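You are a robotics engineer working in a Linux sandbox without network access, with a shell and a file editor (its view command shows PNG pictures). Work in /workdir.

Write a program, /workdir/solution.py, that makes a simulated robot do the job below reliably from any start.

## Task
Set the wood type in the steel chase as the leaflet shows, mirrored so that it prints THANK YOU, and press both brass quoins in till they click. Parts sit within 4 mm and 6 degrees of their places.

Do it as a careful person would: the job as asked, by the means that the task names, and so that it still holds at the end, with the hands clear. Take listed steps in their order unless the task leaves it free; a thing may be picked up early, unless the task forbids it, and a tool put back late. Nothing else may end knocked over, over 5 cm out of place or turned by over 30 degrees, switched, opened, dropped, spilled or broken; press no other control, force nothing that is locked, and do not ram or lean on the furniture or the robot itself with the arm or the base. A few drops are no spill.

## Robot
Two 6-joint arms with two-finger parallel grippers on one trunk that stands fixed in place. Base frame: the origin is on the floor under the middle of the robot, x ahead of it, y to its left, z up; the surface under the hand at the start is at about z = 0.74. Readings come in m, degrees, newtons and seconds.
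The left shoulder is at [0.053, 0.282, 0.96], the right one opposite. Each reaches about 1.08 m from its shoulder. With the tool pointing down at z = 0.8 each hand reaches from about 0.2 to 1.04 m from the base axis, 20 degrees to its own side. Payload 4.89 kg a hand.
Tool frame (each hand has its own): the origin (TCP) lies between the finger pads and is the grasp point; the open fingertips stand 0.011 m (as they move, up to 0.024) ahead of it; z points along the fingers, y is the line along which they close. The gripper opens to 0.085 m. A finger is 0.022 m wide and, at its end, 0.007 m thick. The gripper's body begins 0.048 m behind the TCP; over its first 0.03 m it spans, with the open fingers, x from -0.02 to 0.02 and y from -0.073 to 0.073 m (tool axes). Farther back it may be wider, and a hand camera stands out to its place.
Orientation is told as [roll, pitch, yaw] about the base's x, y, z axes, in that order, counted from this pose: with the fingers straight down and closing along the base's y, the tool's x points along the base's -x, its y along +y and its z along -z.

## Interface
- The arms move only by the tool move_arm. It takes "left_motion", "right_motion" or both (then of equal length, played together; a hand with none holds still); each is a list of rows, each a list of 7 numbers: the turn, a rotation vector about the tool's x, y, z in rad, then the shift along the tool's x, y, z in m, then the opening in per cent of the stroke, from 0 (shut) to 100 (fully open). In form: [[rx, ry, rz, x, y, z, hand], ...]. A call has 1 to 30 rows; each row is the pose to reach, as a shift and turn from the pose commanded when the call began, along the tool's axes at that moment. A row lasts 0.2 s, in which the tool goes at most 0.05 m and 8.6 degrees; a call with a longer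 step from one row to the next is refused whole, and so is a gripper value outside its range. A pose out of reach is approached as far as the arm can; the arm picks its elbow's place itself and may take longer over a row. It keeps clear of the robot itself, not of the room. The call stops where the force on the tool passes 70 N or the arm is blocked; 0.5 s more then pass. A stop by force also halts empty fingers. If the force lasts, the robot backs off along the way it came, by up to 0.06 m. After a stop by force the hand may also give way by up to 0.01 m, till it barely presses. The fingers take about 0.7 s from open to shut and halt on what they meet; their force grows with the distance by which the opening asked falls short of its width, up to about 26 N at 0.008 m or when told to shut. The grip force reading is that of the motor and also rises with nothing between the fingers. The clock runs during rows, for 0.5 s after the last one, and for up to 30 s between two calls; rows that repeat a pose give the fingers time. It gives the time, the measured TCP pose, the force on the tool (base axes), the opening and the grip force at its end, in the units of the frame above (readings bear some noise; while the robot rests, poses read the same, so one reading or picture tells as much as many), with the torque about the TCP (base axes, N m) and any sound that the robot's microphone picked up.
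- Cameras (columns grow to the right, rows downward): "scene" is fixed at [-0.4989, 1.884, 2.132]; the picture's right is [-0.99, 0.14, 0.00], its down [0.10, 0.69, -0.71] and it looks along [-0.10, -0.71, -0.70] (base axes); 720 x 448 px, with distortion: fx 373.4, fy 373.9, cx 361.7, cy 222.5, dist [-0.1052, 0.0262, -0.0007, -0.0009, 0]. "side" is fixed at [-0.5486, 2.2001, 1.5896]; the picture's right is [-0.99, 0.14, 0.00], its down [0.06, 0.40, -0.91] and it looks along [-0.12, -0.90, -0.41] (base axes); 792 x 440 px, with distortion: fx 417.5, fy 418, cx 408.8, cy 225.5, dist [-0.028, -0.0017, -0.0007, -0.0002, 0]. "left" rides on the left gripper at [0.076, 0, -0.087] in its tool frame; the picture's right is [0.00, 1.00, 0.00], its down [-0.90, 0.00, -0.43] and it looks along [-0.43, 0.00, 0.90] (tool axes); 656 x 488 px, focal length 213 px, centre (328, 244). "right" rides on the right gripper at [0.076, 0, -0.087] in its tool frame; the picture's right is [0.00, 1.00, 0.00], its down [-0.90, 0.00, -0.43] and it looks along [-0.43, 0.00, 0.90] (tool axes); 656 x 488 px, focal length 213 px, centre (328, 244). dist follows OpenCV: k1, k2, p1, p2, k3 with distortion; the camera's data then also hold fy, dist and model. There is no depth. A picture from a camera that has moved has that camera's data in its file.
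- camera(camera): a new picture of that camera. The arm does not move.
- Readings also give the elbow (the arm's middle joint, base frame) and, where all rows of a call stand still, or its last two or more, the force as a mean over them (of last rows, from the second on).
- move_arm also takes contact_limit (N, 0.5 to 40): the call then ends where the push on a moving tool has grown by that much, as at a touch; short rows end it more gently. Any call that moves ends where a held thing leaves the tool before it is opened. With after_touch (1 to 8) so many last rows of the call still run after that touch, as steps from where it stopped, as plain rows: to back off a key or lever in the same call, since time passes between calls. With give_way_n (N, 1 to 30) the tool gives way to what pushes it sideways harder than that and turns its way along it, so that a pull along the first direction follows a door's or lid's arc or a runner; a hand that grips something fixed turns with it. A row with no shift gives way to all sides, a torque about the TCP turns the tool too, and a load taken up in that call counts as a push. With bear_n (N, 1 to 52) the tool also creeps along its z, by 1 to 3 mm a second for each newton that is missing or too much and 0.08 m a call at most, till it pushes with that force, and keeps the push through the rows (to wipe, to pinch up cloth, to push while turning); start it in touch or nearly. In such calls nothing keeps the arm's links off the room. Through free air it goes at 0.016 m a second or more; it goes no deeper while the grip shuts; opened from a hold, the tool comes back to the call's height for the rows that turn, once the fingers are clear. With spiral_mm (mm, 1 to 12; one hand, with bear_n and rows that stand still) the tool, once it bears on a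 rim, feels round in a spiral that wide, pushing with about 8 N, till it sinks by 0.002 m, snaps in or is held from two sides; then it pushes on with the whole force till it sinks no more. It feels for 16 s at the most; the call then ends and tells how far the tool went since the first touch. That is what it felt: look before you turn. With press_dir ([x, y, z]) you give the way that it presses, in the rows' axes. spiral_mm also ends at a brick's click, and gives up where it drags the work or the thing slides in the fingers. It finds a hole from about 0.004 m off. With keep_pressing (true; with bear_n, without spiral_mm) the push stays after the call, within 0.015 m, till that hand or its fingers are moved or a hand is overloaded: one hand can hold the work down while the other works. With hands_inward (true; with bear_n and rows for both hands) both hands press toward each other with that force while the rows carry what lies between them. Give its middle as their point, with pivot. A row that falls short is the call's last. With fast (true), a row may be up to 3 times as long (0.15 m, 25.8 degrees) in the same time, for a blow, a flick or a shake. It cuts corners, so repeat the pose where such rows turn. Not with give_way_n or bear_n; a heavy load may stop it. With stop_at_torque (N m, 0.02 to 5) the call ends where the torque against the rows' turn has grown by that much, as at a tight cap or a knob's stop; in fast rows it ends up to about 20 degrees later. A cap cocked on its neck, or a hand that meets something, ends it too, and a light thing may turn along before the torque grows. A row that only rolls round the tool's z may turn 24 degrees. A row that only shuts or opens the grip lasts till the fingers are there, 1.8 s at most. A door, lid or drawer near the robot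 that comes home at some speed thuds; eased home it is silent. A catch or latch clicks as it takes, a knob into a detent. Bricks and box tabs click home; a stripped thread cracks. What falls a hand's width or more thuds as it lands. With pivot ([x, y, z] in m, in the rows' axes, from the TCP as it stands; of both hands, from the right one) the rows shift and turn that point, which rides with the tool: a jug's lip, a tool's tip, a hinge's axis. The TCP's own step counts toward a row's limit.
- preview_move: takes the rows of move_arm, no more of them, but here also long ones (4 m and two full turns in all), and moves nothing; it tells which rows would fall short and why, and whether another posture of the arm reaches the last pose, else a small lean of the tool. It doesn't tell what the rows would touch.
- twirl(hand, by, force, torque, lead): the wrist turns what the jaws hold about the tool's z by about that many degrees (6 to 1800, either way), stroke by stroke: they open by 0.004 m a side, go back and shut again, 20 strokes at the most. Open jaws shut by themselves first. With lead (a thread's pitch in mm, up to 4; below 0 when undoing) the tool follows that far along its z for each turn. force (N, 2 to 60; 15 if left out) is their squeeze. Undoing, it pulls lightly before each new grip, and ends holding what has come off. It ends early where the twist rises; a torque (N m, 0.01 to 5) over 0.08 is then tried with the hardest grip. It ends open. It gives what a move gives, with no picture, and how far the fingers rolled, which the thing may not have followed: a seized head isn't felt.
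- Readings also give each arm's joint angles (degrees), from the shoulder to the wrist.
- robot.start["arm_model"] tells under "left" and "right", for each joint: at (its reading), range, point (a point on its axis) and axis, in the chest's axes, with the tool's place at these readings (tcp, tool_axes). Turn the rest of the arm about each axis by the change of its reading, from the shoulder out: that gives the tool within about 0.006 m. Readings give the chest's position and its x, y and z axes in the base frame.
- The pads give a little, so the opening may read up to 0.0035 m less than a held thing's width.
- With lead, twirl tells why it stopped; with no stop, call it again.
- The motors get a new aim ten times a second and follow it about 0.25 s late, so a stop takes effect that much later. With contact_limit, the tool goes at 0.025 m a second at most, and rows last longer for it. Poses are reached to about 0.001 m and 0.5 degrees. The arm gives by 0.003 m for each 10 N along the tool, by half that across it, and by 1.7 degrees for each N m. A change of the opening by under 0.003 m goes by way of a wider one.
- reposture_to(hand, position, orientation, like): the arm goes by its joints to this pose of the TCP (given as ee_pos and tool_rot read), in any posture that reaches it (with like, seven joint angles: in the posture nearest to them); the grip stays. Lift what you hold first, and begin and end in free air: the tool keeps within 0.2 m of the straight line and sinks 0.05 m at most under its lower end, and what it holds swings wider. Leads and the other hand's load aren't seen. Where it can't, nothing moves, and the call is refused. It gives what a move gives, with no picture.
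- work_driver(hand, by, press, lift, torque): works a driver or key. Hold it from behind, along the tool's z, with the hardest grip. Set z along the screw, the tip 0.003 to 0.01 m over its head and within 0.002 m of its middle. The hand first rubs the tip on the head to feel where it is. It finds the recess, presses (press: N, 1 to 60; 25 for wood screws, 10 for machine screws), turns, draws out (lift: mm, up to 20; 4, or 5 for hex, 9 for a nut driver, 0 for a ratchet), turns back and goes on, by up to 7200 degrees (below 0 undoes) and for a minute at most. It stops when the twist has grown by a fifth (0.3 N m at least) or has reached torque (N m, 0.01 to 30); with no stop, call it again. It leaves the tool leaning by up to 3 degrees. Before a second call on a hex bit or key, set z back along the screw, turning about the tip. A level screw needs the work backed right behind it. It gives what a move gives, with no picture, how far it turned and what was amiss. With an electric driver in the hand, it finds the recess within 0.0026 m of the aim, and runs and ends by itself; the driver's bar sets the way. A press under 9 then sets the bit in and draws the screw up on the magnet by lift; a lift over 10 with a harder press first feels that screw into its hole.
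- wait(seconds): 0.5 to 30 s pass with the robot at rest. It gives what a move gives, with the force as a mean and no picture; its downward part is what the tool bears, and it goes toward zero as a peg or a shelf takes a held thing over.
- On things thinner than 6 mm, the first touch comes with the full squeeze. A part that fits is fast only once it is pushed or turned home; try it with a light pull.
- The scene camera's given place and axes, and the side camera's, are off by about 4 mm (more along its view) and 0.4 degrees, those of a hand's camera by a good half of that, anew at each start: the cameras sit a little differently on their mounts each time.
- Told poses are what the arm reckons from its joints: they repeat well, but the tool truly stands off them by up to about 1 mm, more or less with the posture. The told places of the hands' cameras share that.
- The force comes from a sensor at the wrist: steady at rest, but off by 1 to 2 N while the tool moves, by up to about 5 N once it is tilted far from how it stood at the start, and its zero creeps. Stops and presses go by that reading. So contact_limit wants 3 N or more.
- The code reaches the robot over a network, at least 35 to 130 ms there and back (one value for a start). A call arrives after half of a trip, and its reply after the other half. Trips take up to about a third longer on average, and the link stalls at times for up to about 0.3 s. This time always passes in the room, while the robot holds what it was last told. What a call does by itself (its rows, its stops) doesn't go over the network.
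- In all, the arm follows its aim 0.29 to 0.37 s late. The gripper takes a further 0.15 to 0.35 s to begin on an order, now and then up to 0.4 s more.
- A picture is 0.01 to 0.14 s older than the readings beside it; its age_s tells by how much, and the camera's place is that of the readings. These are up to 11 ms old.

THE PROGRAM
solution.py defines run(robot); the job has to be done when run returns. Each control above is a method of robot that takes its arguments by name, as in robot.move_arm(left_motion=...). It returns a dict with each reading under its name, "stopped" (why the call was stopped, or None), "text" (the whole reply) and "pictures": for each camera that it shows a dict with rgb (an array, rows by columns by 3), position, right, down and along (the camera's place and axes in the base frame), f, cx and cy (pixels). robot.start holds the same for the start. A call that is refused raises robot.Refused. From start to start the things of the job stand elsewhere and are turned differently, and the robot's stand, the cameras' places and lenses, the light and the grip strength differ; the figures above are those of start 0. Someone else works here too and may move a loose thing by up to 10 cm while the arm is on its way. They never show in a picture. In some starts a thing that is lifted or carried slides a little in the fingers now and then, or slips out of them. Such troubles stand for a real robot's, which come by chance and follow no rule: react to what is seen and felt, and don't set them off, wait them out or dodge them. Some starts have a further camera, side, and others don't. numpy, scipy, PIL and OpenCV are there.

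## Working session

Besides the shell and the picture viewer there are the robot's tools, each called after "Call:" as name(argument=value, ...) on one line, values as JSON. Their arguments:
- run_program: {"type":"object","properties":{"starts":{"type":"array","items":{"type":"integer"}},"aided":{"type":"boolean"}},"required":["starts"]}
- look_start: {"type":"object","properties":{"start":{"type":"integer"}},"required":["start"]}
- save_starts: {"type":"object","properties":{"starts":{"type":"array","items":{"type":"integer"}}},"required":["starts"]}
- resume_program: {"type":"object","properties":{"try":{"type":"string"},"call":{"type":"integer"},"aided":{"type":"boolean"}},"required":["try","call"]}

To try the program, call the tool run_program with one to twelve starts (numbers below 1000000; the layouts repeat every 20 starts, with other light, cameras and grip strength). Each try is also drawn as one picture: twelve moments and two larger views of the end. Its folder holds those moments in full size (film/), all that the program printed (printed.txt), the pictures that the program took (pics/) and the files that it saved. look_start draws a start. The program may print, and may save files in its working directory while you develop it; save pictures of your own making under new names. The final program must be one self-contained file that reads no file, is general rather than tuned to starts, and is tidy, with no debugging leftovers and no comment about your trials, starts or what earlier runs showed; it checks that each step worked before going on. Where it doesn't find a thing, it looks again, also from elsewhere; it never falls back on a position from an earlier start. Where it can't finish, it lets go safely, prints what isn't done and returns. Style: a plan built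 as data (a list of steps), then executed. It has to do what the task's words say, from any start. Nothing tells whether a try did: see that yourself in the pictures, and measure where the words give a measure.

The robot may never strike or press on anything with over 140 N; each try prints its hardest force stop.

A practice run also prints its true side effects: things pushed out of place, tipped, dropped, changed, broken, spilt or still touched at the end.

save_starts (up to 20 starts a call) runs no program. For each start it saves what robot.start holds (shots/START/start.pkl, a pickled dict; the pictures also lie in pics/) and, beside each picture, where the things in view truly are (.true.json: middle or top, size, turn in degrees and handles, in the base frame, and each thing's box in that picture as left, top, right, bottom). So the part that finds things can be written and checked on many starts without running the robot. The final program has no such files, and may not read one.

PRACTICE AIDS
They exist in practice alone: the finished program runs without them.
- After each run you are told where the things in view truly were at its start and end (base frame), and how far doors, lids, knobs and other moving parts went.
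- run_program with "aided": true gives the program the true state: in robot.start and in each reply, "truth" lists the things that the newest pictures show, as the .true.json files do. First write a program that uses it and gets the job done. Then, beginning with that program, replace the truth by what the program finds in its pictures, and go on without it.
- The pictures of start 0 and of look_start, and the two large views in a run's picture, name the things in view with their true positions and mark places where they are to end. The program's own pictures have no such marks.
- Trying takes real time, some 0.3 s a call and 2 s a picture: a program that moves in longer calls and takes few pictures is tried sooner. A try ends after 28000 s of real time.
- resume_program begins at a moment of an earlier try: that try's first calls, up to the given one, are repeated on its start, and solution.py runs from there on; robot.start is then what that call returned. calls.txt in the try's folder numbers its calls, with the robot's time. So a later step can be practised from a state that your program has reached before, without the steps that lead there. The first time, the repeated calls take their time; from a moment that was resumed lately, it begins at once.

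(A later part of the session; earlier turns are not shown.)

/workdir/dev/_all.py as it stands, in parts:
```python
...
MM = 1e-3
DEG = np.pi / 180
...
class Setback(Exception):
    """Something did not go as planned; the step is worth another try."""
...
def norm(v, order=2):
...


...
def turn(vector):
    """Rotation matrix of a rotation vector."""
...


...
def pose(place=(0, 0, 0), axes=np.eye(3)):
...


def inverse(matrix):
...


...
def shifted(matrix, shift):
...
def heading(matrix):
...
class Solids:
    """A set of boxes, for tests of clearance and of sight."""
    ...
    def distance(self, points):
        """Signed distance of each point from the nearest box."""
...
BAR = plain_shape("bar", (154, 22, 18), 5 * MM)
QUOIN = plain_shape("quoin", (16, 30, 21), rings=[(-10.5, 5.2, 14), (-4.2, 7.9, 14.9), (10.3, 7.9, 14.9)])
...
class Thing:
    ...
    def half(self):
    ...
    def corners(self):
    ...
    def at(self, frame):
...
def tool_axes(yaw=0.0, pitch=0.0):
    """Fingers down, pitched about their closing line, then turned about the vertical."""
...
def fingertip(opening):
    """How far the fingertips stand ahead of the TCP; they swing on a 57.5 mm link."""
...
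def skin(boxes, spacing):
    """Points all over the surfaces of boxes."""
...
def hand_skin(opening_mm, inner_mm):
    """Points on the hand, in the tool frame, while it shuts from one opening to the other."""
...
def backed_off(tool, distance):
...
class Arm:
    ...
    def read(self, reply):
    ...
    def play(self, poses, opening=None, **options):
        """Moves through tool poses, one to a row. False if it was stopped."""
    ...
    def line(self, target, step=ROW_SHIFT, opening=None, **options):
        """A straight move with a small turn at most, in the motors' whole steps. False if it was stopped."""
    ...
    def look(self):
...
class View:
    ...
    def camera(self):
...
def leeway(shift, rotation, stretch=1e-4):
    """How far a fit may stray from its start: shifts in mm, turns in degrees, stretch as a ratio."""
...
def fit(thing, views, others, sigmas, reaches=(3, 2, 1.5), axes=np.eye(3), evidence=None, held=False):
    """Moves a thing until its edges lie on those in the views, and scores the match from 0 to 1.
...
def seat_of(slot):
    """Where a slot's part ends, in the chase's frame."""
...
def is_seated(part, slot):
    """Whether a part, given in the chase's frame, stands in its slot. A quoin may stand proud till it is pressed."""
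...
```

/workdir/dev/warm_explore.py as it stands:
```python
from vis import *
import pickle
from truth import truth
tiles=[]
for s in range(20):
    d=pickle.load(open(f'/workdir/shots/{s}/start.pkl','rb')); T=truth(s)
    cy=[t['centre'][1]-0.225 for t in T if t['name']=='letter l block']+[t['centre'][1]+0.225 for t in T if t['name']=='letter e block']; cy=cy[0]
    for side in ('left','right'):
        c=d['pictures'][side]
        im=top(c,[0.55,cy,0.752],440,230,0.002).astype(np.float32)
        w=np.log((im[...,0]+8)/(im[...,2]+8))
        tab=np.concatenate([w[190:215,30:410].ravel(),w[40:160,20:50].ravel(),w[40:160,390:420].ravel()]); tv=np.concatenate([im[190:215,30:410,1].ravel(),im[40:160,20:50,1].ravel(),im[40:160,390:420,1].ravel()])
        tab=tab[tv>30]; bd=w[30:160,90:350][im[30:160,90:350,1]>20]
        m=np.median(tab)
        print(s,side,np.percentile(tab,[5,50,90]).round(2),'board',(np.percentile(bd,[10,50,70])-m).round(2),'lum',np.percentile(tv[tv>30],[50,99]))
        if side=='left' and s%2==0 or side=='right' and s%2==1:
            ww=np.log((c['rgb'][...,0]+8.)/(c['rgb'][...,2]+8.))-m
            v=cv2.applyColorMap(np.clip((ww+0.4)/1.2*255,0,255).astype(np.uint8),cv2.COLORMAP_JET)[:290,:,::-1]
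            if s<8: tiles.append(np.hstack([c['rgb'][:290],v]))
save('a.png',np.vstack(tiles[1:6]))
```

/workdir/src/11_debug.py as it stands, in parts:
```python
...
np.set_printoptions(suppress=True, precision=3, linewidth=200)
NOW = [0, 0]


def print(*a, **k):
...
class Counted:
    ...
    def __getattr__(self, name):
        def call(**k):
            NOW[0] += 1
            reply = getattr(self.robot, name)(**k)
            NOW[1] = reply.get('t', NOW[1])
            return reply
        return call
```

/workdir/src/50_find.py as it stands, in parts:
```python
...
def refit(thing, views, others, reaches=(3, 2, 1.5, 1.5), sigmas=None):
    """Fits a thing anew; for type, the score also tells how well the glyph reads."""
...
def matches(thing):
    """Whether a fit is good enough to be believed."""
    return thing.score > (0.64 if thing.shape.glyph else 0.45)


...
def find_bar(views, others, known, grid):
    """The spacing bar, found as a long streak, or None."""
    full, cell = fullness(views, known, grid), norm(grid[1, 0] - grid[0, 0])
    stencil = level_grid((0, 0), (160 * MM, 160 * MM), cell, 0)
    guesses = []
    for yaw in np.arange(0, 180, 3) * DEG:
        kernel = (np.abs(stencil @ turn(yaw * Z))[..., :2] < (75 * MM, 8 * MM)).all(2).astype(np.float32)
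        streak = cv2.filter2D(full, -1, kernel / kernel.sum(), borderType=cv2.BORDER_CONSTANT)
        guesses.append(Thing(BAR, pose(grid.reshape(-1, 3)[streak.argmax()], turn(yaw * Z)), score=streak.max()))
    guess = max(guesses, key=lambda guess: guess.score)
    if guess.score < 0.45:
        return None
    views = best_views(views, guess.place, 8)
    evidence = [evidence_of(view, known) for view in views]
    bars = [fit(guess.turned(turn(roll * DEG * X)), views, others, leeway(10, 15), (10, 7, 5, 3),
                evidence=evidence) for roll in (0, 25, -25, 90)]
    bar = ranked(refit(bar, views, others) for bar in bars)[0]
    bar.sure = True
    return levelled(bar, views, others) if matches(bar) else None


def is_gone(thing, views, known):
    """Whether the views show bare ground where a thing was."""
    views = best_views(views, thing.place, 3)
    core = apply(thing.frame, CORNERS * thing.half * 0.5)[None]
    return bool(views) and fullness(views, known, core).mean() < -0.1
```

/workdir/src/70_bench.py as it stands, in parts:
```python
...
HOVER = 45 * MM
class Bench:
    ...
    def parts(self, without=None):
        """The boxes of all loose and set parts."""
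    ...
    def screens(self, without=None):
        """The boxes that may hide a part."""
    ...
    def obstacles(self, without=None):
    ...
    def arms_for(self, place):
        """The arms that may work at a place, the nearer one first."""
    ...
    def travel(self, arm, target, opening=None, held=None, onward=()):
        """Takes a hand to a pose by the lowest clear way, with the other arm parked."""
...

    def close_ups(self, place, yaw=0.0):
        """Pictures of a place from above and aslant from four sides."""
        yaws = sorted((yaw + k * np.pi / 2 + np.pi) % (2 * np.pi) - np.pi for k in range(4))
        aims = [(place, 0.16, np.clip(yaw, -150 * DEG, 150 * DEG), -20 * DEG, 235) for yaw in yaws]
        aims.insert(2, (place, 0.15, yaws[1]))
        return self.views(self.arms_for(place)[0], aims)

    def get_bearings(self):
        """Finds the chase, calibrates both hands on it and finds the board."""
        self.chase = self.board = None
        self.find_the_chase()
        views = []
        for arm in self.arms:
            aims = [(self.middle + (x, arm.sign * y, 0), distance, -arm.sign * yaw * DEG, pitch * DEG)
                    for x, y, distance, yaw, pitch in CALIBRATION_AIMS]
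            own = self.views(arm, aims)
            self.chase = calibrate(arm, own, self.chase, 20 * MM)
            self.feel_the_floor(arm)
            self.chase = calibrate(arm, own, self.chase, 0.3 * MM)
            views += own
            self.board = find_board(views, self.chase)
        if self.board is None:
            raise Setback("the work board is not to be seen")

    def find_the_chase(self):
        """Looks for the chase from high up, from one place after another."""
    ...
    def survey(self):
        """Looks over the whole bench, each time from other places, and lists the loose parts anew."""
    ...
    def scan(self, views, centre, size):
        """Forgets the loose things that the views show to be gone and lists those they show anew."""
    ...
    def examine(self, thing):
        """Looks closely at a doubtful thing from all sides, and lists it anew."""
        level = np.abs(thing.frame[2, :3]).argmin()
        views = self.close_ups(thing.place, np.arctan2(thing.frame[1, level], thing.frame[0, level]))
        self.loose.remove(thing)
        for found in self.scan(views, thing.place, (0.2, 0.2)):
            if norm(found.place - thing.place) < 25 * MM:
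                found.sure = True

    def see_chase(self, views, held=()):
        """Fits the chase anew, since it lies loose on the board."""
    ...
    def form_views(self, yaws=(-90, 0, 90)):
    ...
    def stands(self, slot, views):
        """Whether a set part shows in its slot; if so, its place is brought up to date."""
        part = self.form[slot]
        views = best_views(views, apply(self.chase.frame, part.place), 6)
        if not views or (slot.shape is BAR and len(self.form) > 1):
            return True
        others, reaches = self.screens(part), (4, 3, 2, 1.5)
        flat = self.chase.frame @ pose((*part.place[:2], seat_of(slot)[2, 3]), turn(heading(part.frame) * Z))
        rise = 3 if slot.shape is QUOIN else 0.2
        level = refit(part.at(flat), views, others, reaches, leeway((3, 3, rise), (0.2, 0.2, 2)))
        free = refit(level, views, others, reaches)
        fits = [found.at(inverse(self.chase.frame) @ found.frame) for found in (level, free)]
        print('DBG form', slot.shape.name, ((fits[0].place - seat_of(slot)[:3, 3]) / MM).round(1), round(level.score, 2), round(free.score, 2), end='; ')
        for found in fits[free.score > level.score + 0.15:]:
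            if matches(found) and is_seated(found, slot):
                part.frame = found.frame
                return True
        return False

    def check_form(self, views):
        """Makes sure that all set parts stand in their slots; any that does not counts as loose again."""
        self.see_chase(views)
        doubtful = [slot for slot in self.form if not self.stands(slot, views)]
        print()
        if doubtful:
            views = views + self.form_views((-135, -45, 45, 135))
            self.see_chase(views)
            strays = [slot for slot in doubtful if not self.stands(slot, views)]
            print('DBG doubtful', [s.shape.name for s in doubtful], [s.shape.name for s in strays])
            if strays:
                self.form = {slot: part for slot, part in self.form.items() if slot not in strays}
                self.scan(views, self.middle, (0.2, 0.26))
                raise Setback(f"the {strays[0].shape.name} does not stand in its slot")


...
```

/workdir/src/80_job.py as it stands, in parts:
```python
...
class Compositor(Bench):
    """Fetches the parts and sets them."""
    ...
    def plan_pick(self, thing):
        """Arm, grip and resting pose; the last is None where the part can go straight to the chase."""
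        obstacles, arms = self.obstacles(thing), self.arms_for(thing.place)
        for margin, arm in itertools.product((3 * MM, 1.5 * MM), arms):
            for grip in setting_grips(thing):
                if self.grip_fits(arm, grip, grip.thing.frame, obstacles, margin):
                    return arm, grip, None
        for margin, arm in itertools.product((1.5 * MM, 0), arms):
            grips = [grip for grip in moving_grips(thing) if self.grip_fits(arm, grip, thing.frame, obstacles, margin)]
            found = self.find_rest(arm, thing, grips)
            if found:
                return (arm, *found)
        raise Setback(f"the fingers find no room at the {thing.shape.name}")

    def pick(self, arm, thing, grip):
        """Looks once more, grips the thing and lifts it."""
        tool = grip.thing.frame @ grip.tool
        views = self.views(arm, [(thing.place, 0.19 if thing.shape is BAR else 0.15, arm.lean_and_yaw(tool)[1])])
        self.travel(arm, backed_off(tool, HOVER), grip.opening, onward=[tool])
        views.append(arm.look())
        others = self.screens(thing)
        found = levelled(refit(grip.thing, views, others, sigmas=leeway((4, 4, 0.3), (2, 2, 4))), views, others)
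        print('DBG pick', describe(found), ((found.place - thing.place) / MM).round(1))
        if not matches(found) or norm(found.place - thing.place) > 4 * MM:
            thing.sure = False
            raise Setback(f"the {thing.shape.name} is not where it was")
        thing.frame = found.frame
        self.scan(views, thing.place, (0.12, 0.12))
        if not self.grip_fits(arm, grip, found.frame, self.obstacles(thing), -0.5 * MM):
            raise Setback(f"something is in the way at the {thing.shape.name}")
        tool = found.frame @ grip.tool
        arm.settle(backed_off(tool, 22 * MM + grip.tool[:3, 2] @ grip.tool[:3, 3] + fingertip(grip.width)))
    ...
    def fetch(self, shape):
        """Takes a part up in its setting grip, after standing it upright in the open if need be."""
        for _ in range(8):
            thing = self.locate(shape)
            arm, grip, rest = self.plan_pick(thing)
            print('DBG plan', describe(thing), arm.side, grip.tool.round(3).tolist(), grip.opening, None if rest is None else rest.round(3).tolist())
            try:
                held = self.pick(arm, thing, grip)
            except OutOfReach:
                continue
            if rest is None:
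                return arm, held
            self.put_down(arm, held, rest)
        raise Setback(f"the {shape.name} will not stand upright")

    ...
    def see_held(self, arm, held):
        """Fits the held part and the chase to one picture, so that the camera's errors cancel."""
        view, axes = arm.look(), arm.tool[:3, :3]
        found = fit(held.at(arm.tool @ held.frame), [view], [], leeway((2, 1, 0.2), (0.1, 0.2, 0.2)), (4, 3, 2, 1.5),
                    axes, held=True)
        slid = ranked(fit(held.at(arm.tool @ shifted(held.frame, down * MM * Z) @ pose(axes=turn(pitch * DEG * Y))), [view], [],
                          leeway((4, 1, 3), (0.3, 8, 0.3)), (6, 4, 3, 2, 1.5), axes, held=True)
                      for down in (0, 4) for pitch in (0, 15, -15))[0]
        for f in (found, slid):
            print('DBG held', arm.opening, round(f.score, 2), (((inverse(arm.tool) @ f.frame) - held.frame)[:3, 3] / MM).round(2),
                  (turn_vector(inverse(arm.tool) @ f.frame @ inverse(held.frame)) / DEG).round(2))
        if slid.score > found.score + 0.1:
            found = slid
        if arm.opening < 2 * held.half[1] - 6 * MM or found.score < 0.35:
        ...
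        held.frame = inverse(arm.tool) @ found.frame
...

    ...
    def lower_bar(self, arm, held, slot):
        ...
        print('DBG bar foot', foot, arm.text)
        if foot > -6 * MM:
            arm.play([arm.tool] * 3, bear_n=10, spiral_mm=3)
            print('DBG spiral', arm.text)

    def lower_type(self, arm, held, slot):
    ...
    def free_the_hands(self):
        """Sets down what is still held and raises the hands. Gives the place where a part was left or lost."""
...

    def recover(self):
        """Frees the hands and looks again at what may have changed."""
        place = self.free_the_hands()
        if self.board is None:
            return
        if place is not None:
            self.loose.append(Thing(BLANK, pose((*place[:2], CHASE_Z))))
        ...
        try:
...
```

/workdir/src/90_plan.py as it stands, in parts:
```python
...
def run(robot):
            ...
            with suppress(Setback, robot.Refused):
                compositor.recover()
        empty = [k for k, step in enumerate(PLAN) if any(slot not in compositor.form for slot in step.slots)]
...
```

View /workdir/dev/tmp.png

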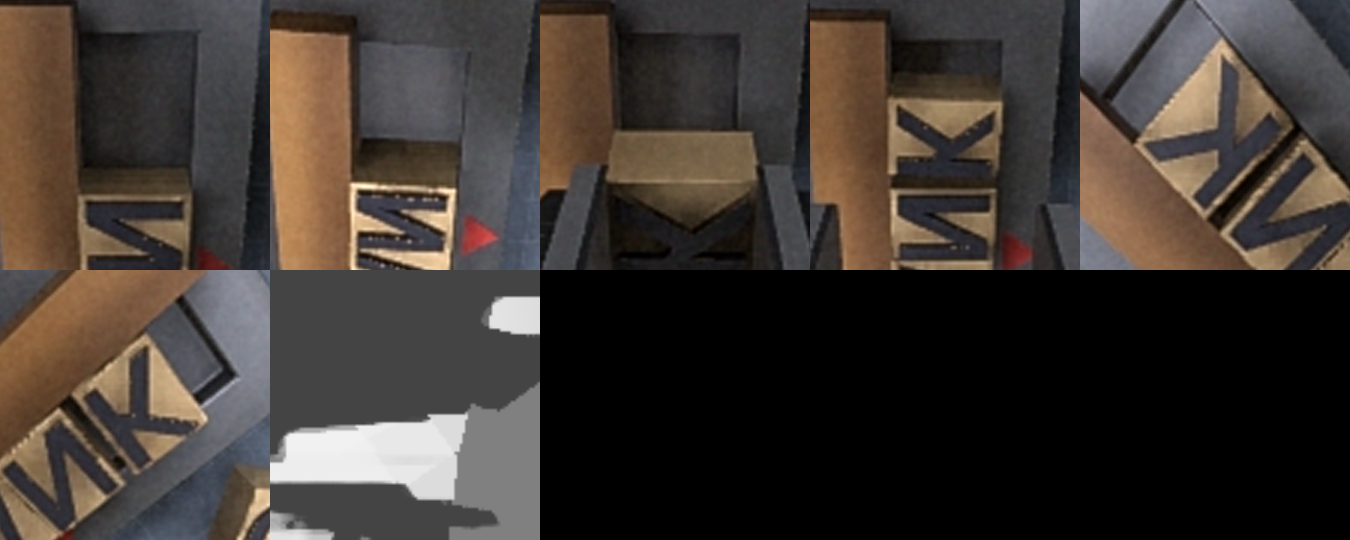

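```bash
cd /workdir; cat > dev/stat.py <<'E'
import re,glob,sys,collections
R=collections.defaultdict(list)
for d in sorted(glob.glob(f'/workdir/runs/{sys.argv[1]}_*')):
    t=open(d+'/dbg.txt').read()
    for blk in t.split('DBG STEP ')[1:]:
        name=blk.split('\n')[0]
        if not name.startswith(('set the','put in')) : continue
        nm=name.split()[-1]
        h=re.findall(r'DBG held \S+ (\S+) \[([^\]]*)\] \[([^\]]*)\]',blk)
        f=re.findall(r'DBG form '+nm+r' \[([^\]]*)\] (\S+) (\S+);',blk.split('doubtful')[0])
        arm=re.findall(r'(left|right) \[\[(\S+),',blk)
        if h and f: R[nm].append(f"{d.split('start')[1]}{arm[-1][0][0]}{'+' if arm[-1][1][0]!='-' else '-'} {h[0][0]}/{h[1][0]} x{float(h[0][1].split()[0]):+.1f} f{float(f[-1][0].split()[0]):+.1f}")
for k,v in R.items(): print(k,' | '.join(v))
E
python3 dev/stat.py 017
```

```text
T 1r- 0.55/0.72 x+2.3 f-0.1 | 24r- 0.72/0.76 x+1.1 f-0.8 | 25l- 0.55/0.57 x-0.7 f-1.1 | 27r- 0.73/0.77 x+0.2 f-0.3 | 30r- 0.69/0.74 x-2.1 f-0.5 | 31r- 0.67/0.73 x+0.1 f-0.1 | 33r- 0.7/0.71 x+0.4 f-0.1 | 34r- 0.57/0.66 x-0.3 f+0.1 | 37r- 0.29/0.62 x-1.2 f-0.6 | 38r- 0.63/0.76 x+2.4 f-0.4 | 8r- 0.7/0.72 x+1.8 f-0.1
H 1r- 0.66/0.71 x-1.7 f-0.0 | 24r- 0.72/0.78 x+2.0 f-0.7 | 25r- 0.75/0.82 x+0.3 f-0.7 | 27r- 0.75/0.77 x+2.0 f-0.5 | 30r- 0.75/0.78 x+0.6 f+0.0 | 31r+ 0.69/0.76 x+1.4 f-0.1 | 33r- 0.55/0.55 x-1.1 f-0.5 | 34l- 0.64/0.67 x-0.9 f-0.4 | 37r- 0.7/0.73 x+0.7 f-0.9 | 38r- 0.72/0.76 x-0.8 f-0.1 | 8r- 0.68/0.76 x+1.0 f-0.0
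A 1l- 0.46/0.47 x-0.5 f-0.5 | 24r- 0.72/0.78 x+1.3 f-0.6 | 25l- 0.56/0.59 x-0.7 f-1.0 | 27l+ 0.69/0.71 x-0.8 f-0.0 | 30l- 0.74/0.74 x-0.9 f-0.6 | 31r- 0.69/0.69 x-0.4 f-0.5 | 33l- 0.69/0.7 x+0.4 f-0.8 | 34l- 0.5/0.5 x-0.7 f-0.0 | 37l- 0.69/0.75 x-0.7 f-1.0 | 38l+ 0.72/0.72 x-0.6 f+0.3 | 8r- 0.63/0.76 x+2.4 f-0.0
N 1l- 0.43/0.54 x-0.1 f+0.3 | 24r- 0.62/0.67 x+0.2 f-2.8 | 25l- 0.49/0.53 x-0.3 f-0.8 | 27l- 0.49/0.56 x-0.2 f+0.3 | 30l- 0.52/0.56 x-1.5 f-0.5 | 31l- 0.57/0.65 x-0.4 f-0.9 | 33l- 0.47/0.61 x-0.7 f-2.1 | 34l- 0.57/0.63 x-0.4 f-0.9 | 37l- 0.68/0.71 x-0.7 f-0.0 | 38l- 0.5/0.59 x+0.0 f-0.5 | 8r- 0.61/0.69 x+1.9 f-0.1
K 1r- 0.63/0.65 x-0.6 f+0.0 | 24l+ 0.71/0.75 x-0.7 f+0.7 | 25l- 0.47/0.51 x-0.2 f-0.8 | 27l- 0.52/0.58 x+1.4 f-0.3 | 30l- 0.6/0.66 x-0.6 f+1.4 | 31l- 0.61/0.62 x-0.9 f-0.3 | 33l- 0.38/0.6 x-0.8 f+2.2 | 34l- 0.49/0.52 x-0.5 f-2.7 | 37l- 0.61/0.69 x-0.1 f+1.2 | 38l- 0.55/0.57 x+0.1 f-0.7 | 8l- 0.68/0.7 x+0.1 f-0.3
flower 1r- 0.64/0.69 x-1.9 f-0.8 | 1r- 0.61/0.61 x-0.7 f-1.1 | 24r- 0.69/0.73 x-0.1 f-0.3 | 24r- 0.72/0.73 x-0.5 f-0.9 | 25r- 0.77/0.82 x-0.4 f-0.7 | 25r- 0.74/0.79 x+0.0 f+0.1 | 27r- 0.8/0.81 x+2.4 f-0.2 | 27r- 0.77/0.79 x+2.6 f+0.3 | 30r- 0.75/0.78 x-0.4 f-1.7 | 30r- 0.76/0.76 x-0.2 f-0.7 | 31r- 0.74/0.77 x-0.1 f-0.5 | 31r- 0.64/0.65 x-0.2 f-0.3 | 33l- 0.75/0.77 x+0.6 f-1.1 | 33r- 0.6/0.62 x+0.2 f-0.3 | 34l- 0.57/0.59 x-0.3 f-1.2 | 34r- 0.58/0.6 x+0.4 f-0.3 | 37r- 0.57/0.62 x+1.6 f-0.7 | 37r- 0.61/0.67 x+0.9 f-0.8 | 38r- 0.77/0.8 x+0.3 f-0.3 | 38r- 0.77/0.82 x-0.6 f+0.1 | 8r- 0.62/0.68 x+0.5 f-0.5 | 8r- 0.49/0.67 x+1.7 f-1.0
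Y 1l- 0.68/0.69 x+0.2 f-0.9 | 24l- 0.77/0.79 x-0.6 f-0.5 | 25l- 0.56/0.68 x+2.6 f-0.7 | 27l- 0.69/0.7 x+0.9 f-0.5 | 30l- 0.77/0.79 x-0.5 f-0.7 | 31l- 0.7/0.71 x+0.1 f-0.7 | 33l- 0.72/0.77 x+0.3 f-1.3 | 34l- 0.6/0.64 x+0.1 f-0.2 | 37l- 0.77/0.79 x+0.5 f+0.1 | 38l- 0.75/0.76 x-0.1 f-0.0 | 8l- 0.69/0.75 x-0.4 f-0.4
O 1l- 0.68/0.69 x+0.6 f-0.2 | 24l- 0.81/0.81 x+0.0 f-0.8 | 25l- 0.57/0.58 x-0.2 f-0.5 | 27r- 0.78/0.81 x+1.8 f-0.4 | 30l- 0.77/0.81 x-0.9 f-1.2 | 31l- 0.73/0.73 x-0.2 f-0.3 | 33l- 0.67/0.7 x-0.7 f-0.9 | 34l- 0.56/0.58 x-0.7 f-1.2 | 37r- 0.67/0.74 x-0.8 f-0.8 | 38r- 0.67/0.83 x+1.0 f-1.0 | 8l- 0.73/0.75 x-0.0 f-1.1
U 1l- 0.58/0.6 x+0.0 f-0.4 | 24r- 0.71/0.72 x+0.9 f-1.4 | 25r- 0.76/0.77 x-1.8 f-0.3 | 27r- 0.75/0.79 x+2.5 f+0.7 | 30r- 0.75/0.78 x-2.1 f-1.8 | 31r- 0.65/0.66 x+0.2 f-0.5 | 33r- 0.72/0.73 x+2.2 f+0.1 | 34r- 0.64/0.7 x-1.9 f-0.1 | 37r+ 0.63/0.66 x-2.1 f+0.3 | 38r+ 0.79/0.78 x-2.4 f+0.2 | 8l- 0.68/0.71 x-0.7 f-1.0
quoin 1r- 0.51/0.64 x-1.3 f-0.2 | 1r- 0.57/0.61 x+0.2 f+0.1 | 24r- 0.66/0.66 x+1.3 f+0.6 | 24r- 0.74/0.77 x+1.8 f+0.4 | 25l- 0.52/0.69 x-1.2 f+0.5 | 25r- 0.71/0.78 x-1.1 f+0.2 | 27l- 0.77/0.69 x-0.1 f+0.7 | 27l- 0.65/0.62 x+1.0 f+0.6 | 30l- 0.62/0.72 x-1.2 f+0.4 | 30r- 0.81/0.81 x-1.4 f+0.5 | 31r- 0.78/0.79 x-1.5 f+0.7 | 31l- 0.7/0.79 x-0.7 f+0.6 | 33r- 0.67/0.61 x-0.1 f+0.3 | 33l- 0.68/0.8 x+0.7 f+0.4 | 34r- 0.79/0.81 x-0.4 f+0.4 | 34l- 0.65/0.7 x+0.0 f+0.2 | 37l- 0.75/0.73 x-0.3 f+0.6 | 37r- 0.69/0.64 x+1.5 f-0.0 | 38l- 0.83/0.8 x+0.5 f+0.5 | 38l- 0.73/0.82 x+0.4 f+0.3 | 8r- 0.72/0.74 x+1.3 f+0.3 | 8l- 0.67/0.83 x-0.4 f+0.8
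```

```bash
cd /workdir; awk '/STEP press the far/{f=1} f' runs/017_start8/dbg.txt | cut -c1-330 | sed 's/DBG form/F/g' ; grep -c . runs/017_start8/calls.txt; grep -h "heard" runs/01[3-7]_*/dbg.txt | grep EVENT | sed 's/.*heard: \([a-z ]*\).*/\1/' | sort | uniq -c; grep -h "DBG touch\|DBG press" runs/017_*/dbg.txt | cut -c1-60 | awk '{print $4,$5,$6}' | tr '\n' ';'
```

```text
[695 803] DBG STEP press the far quoin
[700 810] DBG EVENT right [0.565 0.065 0.799] 0.0 t: 810.1 | heard: snap | stopped in row 7 (right hand): the force on the tool changed by as much as was asked; the commanded pose now lies on the row's line, as far along as the tool got
[700 810] DBG touch 0.775 t: 810.1 | heard: snap | stopped in row 7 (right hand): the force on the tool changed by as much as was asked; the commanded pose now lies on the row's line, as far along as the tool got
[701 812] DBG press 12 0.7748999999999999 t: 812.4 [-2.6 -2.4 11.2]
[702 813] DBG STEP put in the near quoin
[758 846] DBG found E      [ 658.7 -224.   759. ] yaw   86.0 up [-0. -0.  1.] s 0.84 True
[758 846] DBG found L      [579.  225.4 759.2] yaw  -84.6 up [-0.  0.  1.] s 0.86 True
[758 846] DBG found quoin  [295.7  56.3 748. ] yaw   92.0 up [1. 0. 0.] s 0.85 False
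[773 866] DBG found quoin  [296.   55.9 747.9] yaw  -87.1 up [-1. -0.  0.] s 0.77 False
[773 866] DBG plan quoin  [296.   55.9 747.9] yaw  -87.1 up [-1. -0.  0.] s 0.77 True left [[-0.819, 0.0, 0.574, -0.021], [0.0, 1.0, 0.0, 0.0], [-0.574, 0.0, -0.819, 0.018], [0.0, 0.0, 0.0, 1.0]] 0.0420000135848156 [[-0.999, 0.051, 0.0, 0.339], [-0.051, -0.999, -0.0, 0.052], [0.0, 0.0, 1.0, 0.75], [0.0, 0.0, 0.0, 1.0]]
[778 877] DBG preview [[0.573, 0.051, 0.818, 0.278], [0.029, -0.999, 0.042, 0.055], [0.819, -0.0, -0.574, 0.769], [0.0, 0.0, 0.0, 1.0]] left hand would fall short: row 11 (row 11: the arm would meet the robot's body; short by 0.045 m and 0.0 degrees; no clear posture reaches the last pose from here; it does with the tool turned 
[778 877] DBG plan quoin  [296.   55.9 747.9] yaw  -87.1 up [-1. -0.  0.] s 0.77 True left [[0.574, 0.0, 0.819, -0.022], [0.0, -1.0, 0.0, 0.0], [0.819, 0.0, -0.574, 0.015], [0.0, 0.0, 0.0, 1.0]] 0.0420000135848156 [[-0.67, 0.742, 0.0, 0.339], [-0.742, -0.67, 0.0, 0.052], [0.0, 0.0, 1.0, 0.75], [0.0, 0.0, 0.0, 1.0]]
[783 884] DBG preview [[-0.818, -0.051, 0.573, 0.281], [-0.042, 0.999, 0.029, 0.055], [-0.574, 0.0, -0.819, 0.77], [0.0, 0.0, 0.0, 1.0]] left hand would fall short: row 8 (row 8: the arm would meet the robot's body; short by 0.017 m and 0.0 degrees; no clear posture reaches the last pose from here; it does with the tool turned b
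[783 884] DBG plan quoin  [296.   55.9 747.9] yaw  -87.1 up [-1. -0.  0.] s 0.77 True left [[0.0, 0.0, 1.0, -0.021], [1.0, 0.0, 0.0, 0.0], [0.0, 1.0, 0.0, 0.0], [0.0, 0.0, 0.0, 1.0]] 0.032999995336834745 [[0.0, 0.051, -0.999, 0.339], [-0.0, -0.999, -0.051, 0.052], [-1.0, -0.0, 0.0, 0.748], [0.0, 0.0, 0.0, 1.0]]
[789 890] DBG pick quoin  [296.1  55.8 748. ] yaw  -87.6 up [-1. -0.  0.] s 0.81 True [ 0.  -0.1  0.1]
[793 895] DBG closed 0.0207 0.020999995336834748 [ 0.1 -0.7 -0.6] [ 0.5 -1.   0.3]
[814 924] DBG found quoin  [338.8  51.2 747.9] yaw   93.6 up [ 1.  0. -0.] s 0.75 False
[814 924] DBG plan quoin  [338.8  51.2 747.9] yaw   93.6 up [ 1.  0. -0.] s 0.75 True left [[-0.574, 0.0, -0.819, 0.022], [0.0, 1.0, 0.0, 0.0], [0.819, 0.0, -0.574, 0.015], [0.0, 0.0, 0.0, 1.0]] 0.042000018332031666 [[0.662, -0.75, 0.0, 0.339], [0.75, 0.662, 0.0, 0.052], [-0.0, -0.0, 1.0, 0.751], [0.0, 0.0, 0.0, 1.0]]
[820 931] DBG pick quoin  [338.7  50.9 748. ] yaw   93.8 up [ 1. -0.  0.] s 0.85 True [-0.1 -0.3  0.1]
[825 937] DBG closed 0.03 0.030000018332031666 [ 0.6  0.7 -0.9] [ 0.1 -1.6  2.1]
[844 965] DBG found quoin  [339.6  51.7 750.4] yaw -130.2 up [-0.  0.  1.] s 0.79 False
[844 965] DBG plan quoin  [339.6  51.7 750.4] yaw -130.2 up [-0.  0.  1.] s 0.79 True left [[-1.0, 0.0, -0.0, -0.005], [0.0, 1.0, -0.0, 0.0], [0.0, 0.0, -1.0, 0.028], [0.0, 0.0, 0.0, 1.0]] 0.042000004207420956 None
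[851 973] DBG pick quoin  [339.7  52.3 750.5] yaw -131.1 up [0. 0. 1.] s 0.87 True [0.  0.6 0.1]
[855 978] DBG closed 0.03 0.030000004207420956 [ 0.1 -0.6 -0. ] [-0.1 -0.3  1.4]
[858 981] DBG held 0.03 0.67 [-0.37 -0.29 -0.  ] [-0.    0.02 -0.  ]
[858 981] DBG held 0.03 0.83 [-1.73 -0.43  2.76] [-0.03  3.2   0.02]
[858 981] DBG chase chase  [539.5   0.4 764.4] yaw  -90.1 up [0. 0. 1.] s 0.91 False
[862 985] DBG lowered [-60.5 -26.5  10.6] 0.1 -7.9 stopped in row 5 (left hand): the force on the tool changed by as much as was asked; the commanded pose now lies on the row's line, as far along as the tool got [-0.3 -1.4 -0.9]
[863 986] DBG EVENT left [0.515 0.069 0.808] 0.03 t: 985.9 | heard: pop
[864 987] DBG lowered [-60.3 -25.8  10.5] 0.0 -7.9 stopped in row 4 (left hand): the force on the tool changed by as much as was asked; the commanded pose now lies on the row's line, as far along as the tool got [-2.3 -1.  -1.1]
[867 991] DBG lowered [-60.6 -24.9   3.2] -7.3 -7.9 None [-5.2 -0.7  1.8]
[867 991] DBG slid [-60.6 -24.9   3.2] -0.060700000000000004 [-5.2 -0.7  1.8]
[873 996] DBG chase chase  [540.2   0.  764.5] yaw  -90.5 up [0. 0. 1.] s 0.84 False
F T [-0.3  0.1 -0. ] 0.86 0.84; F H [0.2 0.4 0. ] 0.88 0.89; F A [-0.3  0.4 -0. ] 0.91 0.91; F N [0.  0.3 0. ] 0.86 0.87; F K [-0.5  0.2 -0. ] 0.94 0.92; F flower [-0.2  0.1  0. ] 0.89 0.91; F Y [-0.1  0.1  0. ] 0.9 0.89; F O [-0.5 -0.1  0. ] 0.91 0.92; F U [-0.2 -0.
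[873 996] DBG STEP press the near quoin
[877 1002] DBG EVENT left [0.514 0.062 0.799] 0.0 t: 1002.4 | heard: snap | stopped in row 7 (left hand): the force on the tool changed by as much as was asked; the commanded pose now lies on the row's line, as far along as the tool got
[877 1002] DBG touch 0.7749 t: 1002.4 | heard: snap | stopped in row 7 (left hand): the force on the tool changed by as much as was asked; the commanded pose now lies on the row's line, as far along as the tool got
[878 1005] DBG press 12 0.7747999999999999 t: 1004.7 [-2.   0.7 11.3]
[879 1006] DBG STEP check the locked form
[888 1016] DBG chase chase  [540.3   0.2 764.6] yaw  -90.4 up [0. 0. 1.] s 0.83 False
F T [ 0.   0.1 -0.1] 0.88 0.89; F H [ 0.4  0.1 -0.1] 0.84 0.87; F A [ 0.2  0.2 -0.1] 0.85 0.86; F N [ 0.5  0.2 -0.1] 0.81 0.81; F K [-0.3  0.2 -0.2] 0.86 0.88; F flower [ 0.1  0.  -0.1] 0.89 0.9; F Y [ 0.4  0.1 -0.1] 0.85 0.87; F O [-0.3  0.  -0.1] 0.84 0.84; F U [ 0
[888 1016] DBG STEP take the hands away
[890 1020] THANK YOU is set and both quoins have clicked.
890
      1 pop
      1 snap
     31 snap 
touch 0.7836 t:;press 12 0.7831;press 25 0.775;touch 0.7751 t:;press 12 0.775;touch 0.7753 t:;press 12 0.7752;touch 0.7751 t:;press 12 0.775;touch 0.7752000000000001 t:;press 12 0.7752000000000001;touch 0.7752 t:;press 12 0.7751;touch 0.7748999999999999 t:;press 12 0.7747999999999999;touch 0.7751 t:;press 12 0.775;touch 0.7751 t:;press 12 0.775;touch 0.7753 t:;press 12 0.7751;touch 0.7752 t:;press 12 0.7751;touch 0.7757999999999999 t:;press 12 0.7748999999999999;touch 0.7751 t:;press 12 0.7751;touch 0.7749 t:;press 12 0.7749;touch 0.7755000000000001 t:;press 12 0.7754000000000001;touch 0.7747999999999999 t:;press 12 0.7746999999999999;touch 0.7752 t:;press 12 0.7751;touch 0.7752 t:;press 12 0.7752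;touch 0.7751 t:;press 12 0.775;touch 0.7749 t:;press 12 0.7749;touch 0.775 t:;press 12 0.7748999999999999;touch 0.7749 t:;press 12 0.7747999999999999;
```

```bash
cd /workdir; awk '/STEP press the far/{f=1} f' runs/017_start8/dbg.txt | grep -o "DBG form quoin[^;]*;" ; grep -o "DBG form quoin[^;]*;" runs/017_start8/dbg.txt | head -3; cat > solution.py <<'E'
import numpy as np
def show(r, tag):
    print(tag, [l for l in r['text'].split('\n') if not l.startswith(('right', 'chest', 'left_joint', 'left_elbow', 'truth'))][:9])
    for t in r.get('truth', []):
        if any(k in t['name'] for k in ('quoin', 'chase', 'flower', 'bar')): print('    ', t['name'], t['centre'], t['yaw'], t['tilt'], t['foot_top_z'])
def run(robot):
    show(robot.start, 'start')
    show(robot.camera(camera='left'), 'cam')
    show(robot.move_arm(left_motion=[[0, 0, 0, 0, 0, -0.003, 0]]), 'up3')
    show(robot.camera(camera='left'), 'cam')
    show(robot.move_arm(left_motion=[[0, 0, 0, 0, 0, -0.015, 0]]), 'up15')
    show(robot.camera(camera='left'), 'cam')
E
```

```text
DBG form quoin [ 0.4  0.6 -0. ] 0.85 0.89;
DBG form quoin [ 0.8 -0.1 -0.6] 0.8 0.81;
DBG form quoin [0.2 0.2 0. ] 0.82 0.85;
DBG form quoin [ 0.6 -0.1 -0.7] 0.78 0.78;
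DBG form quoin [ 0.3 -0.1 -0.9] 0.72 0.78;
DBG form quoin [ 0.4  0.6 -0. ] 0.85 0.89;
DBG form quoin [ 0.8 -0.1 -0.6] 0.8 0.81;
```

Call:
resume_program(try="017_start8", call=862, aided=true)

```text
start 8: the program ran to its end; ended at 987 s after 5 calls; force stops 0; side effects: greeting quoin0 is still touched; picture: runs/018_start8/film.png
truly, at the start (base frame, m): spacing bar middle [0.697, 0.005, 0.758], turned -87.0 degrees; letter t block middle [0.591, -0.327, 0.751], turned -35.0 degrees; letter h block middle [0.653, -0.135, 0.761], turned 176.0 degrees; letter a block middle [0.549, -0.123, 0.761], turned 30.0 degrees; letter n block middle [0.367, -0.015, 0.752], turned -49.0 degrees; letter k block middle [0.514, 0.371, 0.752], turned -6.0 degrees; flower type block middle [0.463, -0.281, 0.761], turned 37.0 degrees; letter y block middle [0.63, 0.368, 0.752], turned -118.0 degrees; letter o block middle [0.636, 0.26, 0.761], turned -56.0 degrees; letter u block middle [0.717, 0.145, 0.761], turned -148.0 degrees; flower type block middle [0.438, -0.177, 0.757], turned -123.0 degrees; brass quoin middle [0.41, 0.053, 0.75], turned -1.0 degrees; brass quoin middle [0.699, -0.105, 0.759], turned 108.0 degrees; letter e block middle [0.659, -0.225, 0.761], turned 86.0 degrees; letter l block middle [0.579, 0.225, 0.761], turned -85.0 degrees; steel chase middle [0.539, 0.0, 0.756], turned -90.0 degrees
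truly, at the end (base frame, m): spacing bar middle [0.539, 0.0, 0.763], turned 90.0 degrees; letter t block middle [0.566, -0.058, 0.766], turned -90.0 degrees; letter h block middle [0.566, -0.034, 0.766], turned -90.0 degrees; letter a block middle [0.566, -0.008, 0.766], turned -90.0 degrees; letter n block middle [0.566, 0.017, 0.766], turned 90.0 degrees; letter k block middle [0.566, 0.041, 0.766], turned -90.0 degrees; flower type block middle [0.513, -0.059, 0.766], turned 90.0 degrees; letter y block middle [0.513, -0.035, 0.766], turned -90.0 degrees; letter o block middle [0.513, -0.007, 0.766], turned -90.0 degrees; letter u block middle [0.513, 0.019, 0.766], turned -90.0 degrees; flower type block middle [0.513, 0.043, 0.766], turned 90.0 degrees; brass quoin middle [0.515, 0.063, 0.795], turned -90.0 degrees; brass quoin middle [0.566, 0.061, 0.765], turned 90.0 degrees; steel chase middle [0.539, 0.0, 0.756], turned -90.0 degrees; greeting work board middle [0.599, 0.0, 0.755], turned -90.0 degrees; letter l block middle [0.579, 0.225, 0.761], turned -85.0 degrees
ing bar [0.539, 0.0, 0.763] 90.0 0 [0.754, 0.772]
     flower type block [0.513, -0.059, 0.766] 90.0 0 [0.754, 0.777]
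     flower type block [0.513, 0.043, 0.766] 90.0 0 [0.754, 0.777]
     brass quoin [0.514, 0.062, 0.777] -90.0 3 [0.767, 0.788]
     brass quoin [0.566, 0.061, 0.765] 90.0 0 [0.754, 0.775]
     steel chase [0.539, 0.0, 0.756] -90.0 0 [0.749, 0.764]
up3 ['t: 986.0', 'left_ee_pos: [0.5143, 0.0695, 0.8077]', 'left_tool_rot: [-0.2, -3.2, -90.0]', 'left_contact_force: [-2.2, -1.2, -1.2]', 'left_ft_torque: [0.13, 0.03, -0.02]', 'left_gripper_width: 0.03', 'left_grasp_force: 34.5', "left joints allow a turn about the tool's z of: [100.0, -240.0]"]
     spacing bar [0.539, 0.0, 0.763] 90.0 3 [0.754, 0.773]
     flower type block [0.513, -0.059, 0.766] 90.0 0 [0.754, 0.777]
     flower type block [0.513, 0.043, 0.766] 90.0 0 [0.754, 0.777]
     brass quoin [0.514, 0.062, 0.78] -90.0 3 [0.769, 0.791]
     brass quoin [0.566, 0.061, 0.765] 90.0 0 [0.754, 0.775]
     steel chase [0.539, 0.0, 0.756] -90.0 0 [0.749, 0.764]
cam ['taken']
     spacing bar [0.539, 0.0, 0.763] 90.0 3 [0.754, 0.773]
     flower type block [0.513, -0.059, 0.766] 90.0 0 [0.754, 0.777]
     flower type block [0.513, 0.043, 0.766] 90.0 0 [0.754, 0.777]
     brass quoin [0.514, 0.062, 0.78] -90.0 3 [0.769, 0.791]
     brass quoin [0.566, 0.061, 0.765] 90.0 0 [0.754, 0.775]
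     steel chase [0.539, 0.0, 0.756] -90.0 0 [0.749, 0.764]
up15 ['t: 986.9', 'left_ee_pos: [0.5147, 0.0706, 0.8219]', 'left_tool_rot: [-0.1, -3.2, -90.0]', 'left_contact_force: [-0.1, -1.5, -0.3]', 'left_ft_torque: [0.21, -0.03, -0.02]', 'left_gripper_width: 0.03', 'left_grasp_force: 34.8', "left joints allow a turn about the tool's z of: [100.0, -240.0]"]
     spacing bar [0.539, 0.0, 0.763] 90.0 0 [0.754, 0.772]
     flower type block [0.513, -0.059, 0.766] 90.0 0 [0.754, 0.777]
     flower type block [0.513, 0.043, 0.766] 90.0 0 [0.754, 0.777]
     brass quoin [0.515, 0.063, 0.795] -90.0 3 [0.784, 0.806]
     brass quoin [0.566, 0.061, 0.765] 90.0 0 [0.754, 0.775]
     steel chase [0.539, 0.0, 0.756] -90.0 0 [0.749, 0.764]
cam ['taken']
     spacing bar [0.539, 0.0, 0.763] 90.0 0 [0.754, 0.772]
     flower type block [0.513, -0.059, 0.766] 90.0 0 [0.754, 0.777]
     flower type block [0.513, 0.043, 0.766] 90.0 0 [0.754, 0.777]
     brass quoin [0.515, 0.063, 0.795] -90.0 3 [0.784, 0.806]
     brass quoin [0.566, 0.061, 0.765] 90.0 0 [0.754, 0.775]
     steel chase [0.539, 0.0, 0.756] -90.0 0 [0.749, 0.764]
```

```bash
cd /workdir; python3 - <<'E'
p='src/11_debug.py'; s=open(p).read()
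s=s.replace("            return reply\n","            LAST['reply'] = reply\n            return reply\n").replace("NOW = [0, 0]","NOW = [0, 0]\nLAST = {}")
open(p,'w').write(s)
open('src/89_debug.py','w').write('''

import pickle


def record(tag, self, arm, held):
    arm.look()
    reply = LAST['reply']
    if 'truth' in reply:
        with open('held.pkl', 'ab') as f:
            pickle.dump(dict(tag=tag, call=NOW[0], side=arm.side, picture=reply['pictures'][arm.side], mount=arm.mount, lift=arm.lift, grey=arm.grey,
                             tool=arm.tool, opening=arm.opening, held=held.frame, name=held.shape.name, chase=self.chase.frame, truth=reply['truth']), f)


_pick, _see_held, _let_go = Compositor.pick, Compositor.see_held, Compositor.let_go


def pick(self, arm, thing, grip):
    held = _pick(self, arm, thing, grip)
    record('closed', self, arm, held)
    return held


def see_held(self, arm, held):
    record('held', self, arm, held)
    return _see_held(self, arm, held)


def let_go(self, arm):
    record('release', self, arm, self.carried[1])
    return _let_go(self, arm)


Compositor.pick, Compositor.see_held, Compositor.let_go = pick, see_held, let_go
''')
p='src/50_find.py'; s=open(p).read()
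s=s.replace("return thing.score > (0.64 if thing.shape.glyph else 0.45)","return thing.score > (0.64 if thing.shape.glyph else 0.6 if thing.shape is BAR else 0.48)")
open(p,'w').write(s)

p='src/70_bench.py'; s=open(p).read()
s=s.replace('''    def close_ups(self, place, yaw=0.0):''','''    def close_ups(self, place, yaw, distance):''')
s=s.replace("aims = [(place, 0.16, np.clip(yaw, -150 * DEG, 150 * DEG), -20 * DEG, 235) for yaw in yaws]","aims = [(place, distance, np.clip(yaw, -150 * DEG, 150 * DEG), -20 * DEG, 235) for yaw in yaws]")
s=s.replace("aims.insert(2, (place, 0.15, yaws[1]))","aims.insert(2, (place, distance - 0.01, yaws[1]))")
s=s.replace('''        views = self.close_ups(thing.place, np.arctan2(thing.frame[1, level], thing.frame[0, level]))
        self.loose.remove(thing)
        for found in self.scan(views, thing.place, (0.2, 0.2)):''','''        distance, span = (0.22, 0.36) if thing.shape is BAR else (0.16, 0.22)
        views = self.close_ups(thing.place, np.arctan2(thing.frame[1, level], thing.frame[0, level]), distance)
        self.loose.remove(thing)
        for found in self.scan(views, thing.place, (span, span)):''')
a=s.index("        others, reaches = self.screens(part), (4, 3, 2, 1.5)");b=s.index("    def check_form(")
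s=s[:a]+'''        others, reaches = self.screens(part), (4, 3, 2, 1.5)
        flat = pose((*part.place[:2], seat_of(slot)[2, 3]), turn(heading(part.frame) * Z))
        sigmas = leeway((3, 3, 3 if slot.shape is QUOIN else 0.2), (0.2, 0.2, 2))
        for aside in (0, -3.5, 3.5):
            level = refit(part.at(self.chase.frame @ shifted(flat, aside * MM * X)), views, others, reaches, sigmas)
            free = refit(level, views, others, reaches)
            fits = [found.at(inverse(self.chase.frame) @ found.frame) for found in (level, free)]
            print('DBG form', slot.shape.name, ((fits[0].place - seat_of(slot)[:3, 3]) / MM).round(1), round(level.score, 2), round(free.score, 2), end='; ')
            for found in fits[free.score > level.score + 0.15:]:
                if matches(found) and is_seated(found, slot):
                    part.frame = found.frame
                    return True
        return False

'''+s[b:]
open(p,'w').write(s)

p='src/80_job.py'; s=open(p).read()
s=s.replace('''        """Arm, grip and resting pose; the last is None where the part can go straight to the chase."""''','''        """Arm, grip and resting pose, or None. There is no resting pose if the part can go straight to the chase."""''')
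s=s.replace('''        raise Setback(f"the fingers find no room at the {thing.shape.name}")

''','''        return None

    def drag(self, thing):
        """Draws a part that the fingers cannot get round into the open, with shut fingers on its top."""
        others, points = Solids(self.screens(thing)), skin(thing.boxes, 5 * MM)
        points = points[points[:, 2] > points[:, 2].min() + 4 * MM]
        shifts = [30 * MM * turn(k * 22.5 * DEG * Z)[:, 0] for k in range(16)]
        shift = max(shifts, key=lambda shift: min(others.distance(points + k * shift).min() for k in (0.3, 0.6, 1)))
        top = np.r_[thing.place[:2], thing.corners[:, 2].max() + fingertip(0)] + 0.1 * shift
        for arm, yaw in itertools.product(self.arms_for(thing.place), (0, 90, 45, -45)):
            tool = pose(top, tool_axes(yaw * DEG))
            if self.fits(arm, tool, hand_skin(0, 0), self.obstacles(thing), MM):
                self.travel(arm, backed_off(tool, 20 * MM), 0.0)
                arm.line(backed_off(tool, -4 * MM), step=3 * MM, contact_limit=4)
                arm.play([shifted(arm.tool, max(k, 0) / 12 * shift) for k in range(-3, 13)], bear_n=6)
                print('DBG dragged', shift, arm.tool[:3, 3] - top, arm.text)
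                arm.line(backed_off(arm.tool, HOVER))
                thing.frame, thing.sure = shifted(thing.frame, shift), False
                return
        raise Setback(f"the fingers find no room at the {thing.shape.name}")

''')
s=s.replace('''        if not matches(found) or norm(found.place - thing.place) > 4 * MM:''','''        latest = fit(found, views[-1:], others, leeway(1, 1))
        print('DBG latest', round(latest.score, 2))
        if not matches(found) or latest.score < 0.3 or norm(found.place - thing.place) > 4 * MM:''')
s=s.replace('''            arm, grip, rest = self.plan_pick(thing)
''','''            plan = self.plan_pick(thing)
            if plan is None:
                self.drag(thing)
                continue
            arm, grip, rest = plan
''')
s=s.replace('''        if foot > -6 * MM:
            arm.play([arm.tool] * 3, bear_n=10, spiral_mm=3)
            print('DBG spiral', arm.text)
''','''        if foot > -MM:
            arm.play([arm.tool] * 3, bear_n=10, spiral_mm=2)
            print('DBG spiral', arm.text)
        elif foot > -7 * MM:
            arm.play([arm.tool] * 8, bear_n=8)
            print('DBG borne', (inverse(self.chase.frame) @ arm.tool @ held.frame)[2, 3] - held.half[2], arm.text)
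''')
s=s.replace('''    def recover(self):
        """Frees the hands and looks again at what may have changed."""
        place = self.free_the_hands()
        if self.board is None:
            return
''','''    def recover(self, afresh):
        """Frees the hands and looks again at what may have changed; afresh, at all loose parts."""
        place = self.free_the_hands()
        if self.board is None:
            return
''')
s=s.replace('''            self.find_the_chase()
            self.see_chase(self.form_views())
''','''            self.find_the_chase()
            self.see_chase(self.form_views())
        if afresh:
            self.survey()
''')
s=s.replace("        if slid.score > found.score + 0.1:","        if slid.score > found.score + 0.25:")
open(p,'w').write(s)
p='src/90_plan.py'; s=open(p).read()
s=s.replace("compositor.recover()","compositor.recover(afresh=setbacks[index] % 3 == 0)")
open(p,'w').write(s)
E
sh build.sh; python3 -c "import ast;ast.parse(open('solution.py').read())"
```

```text
(no output)
```

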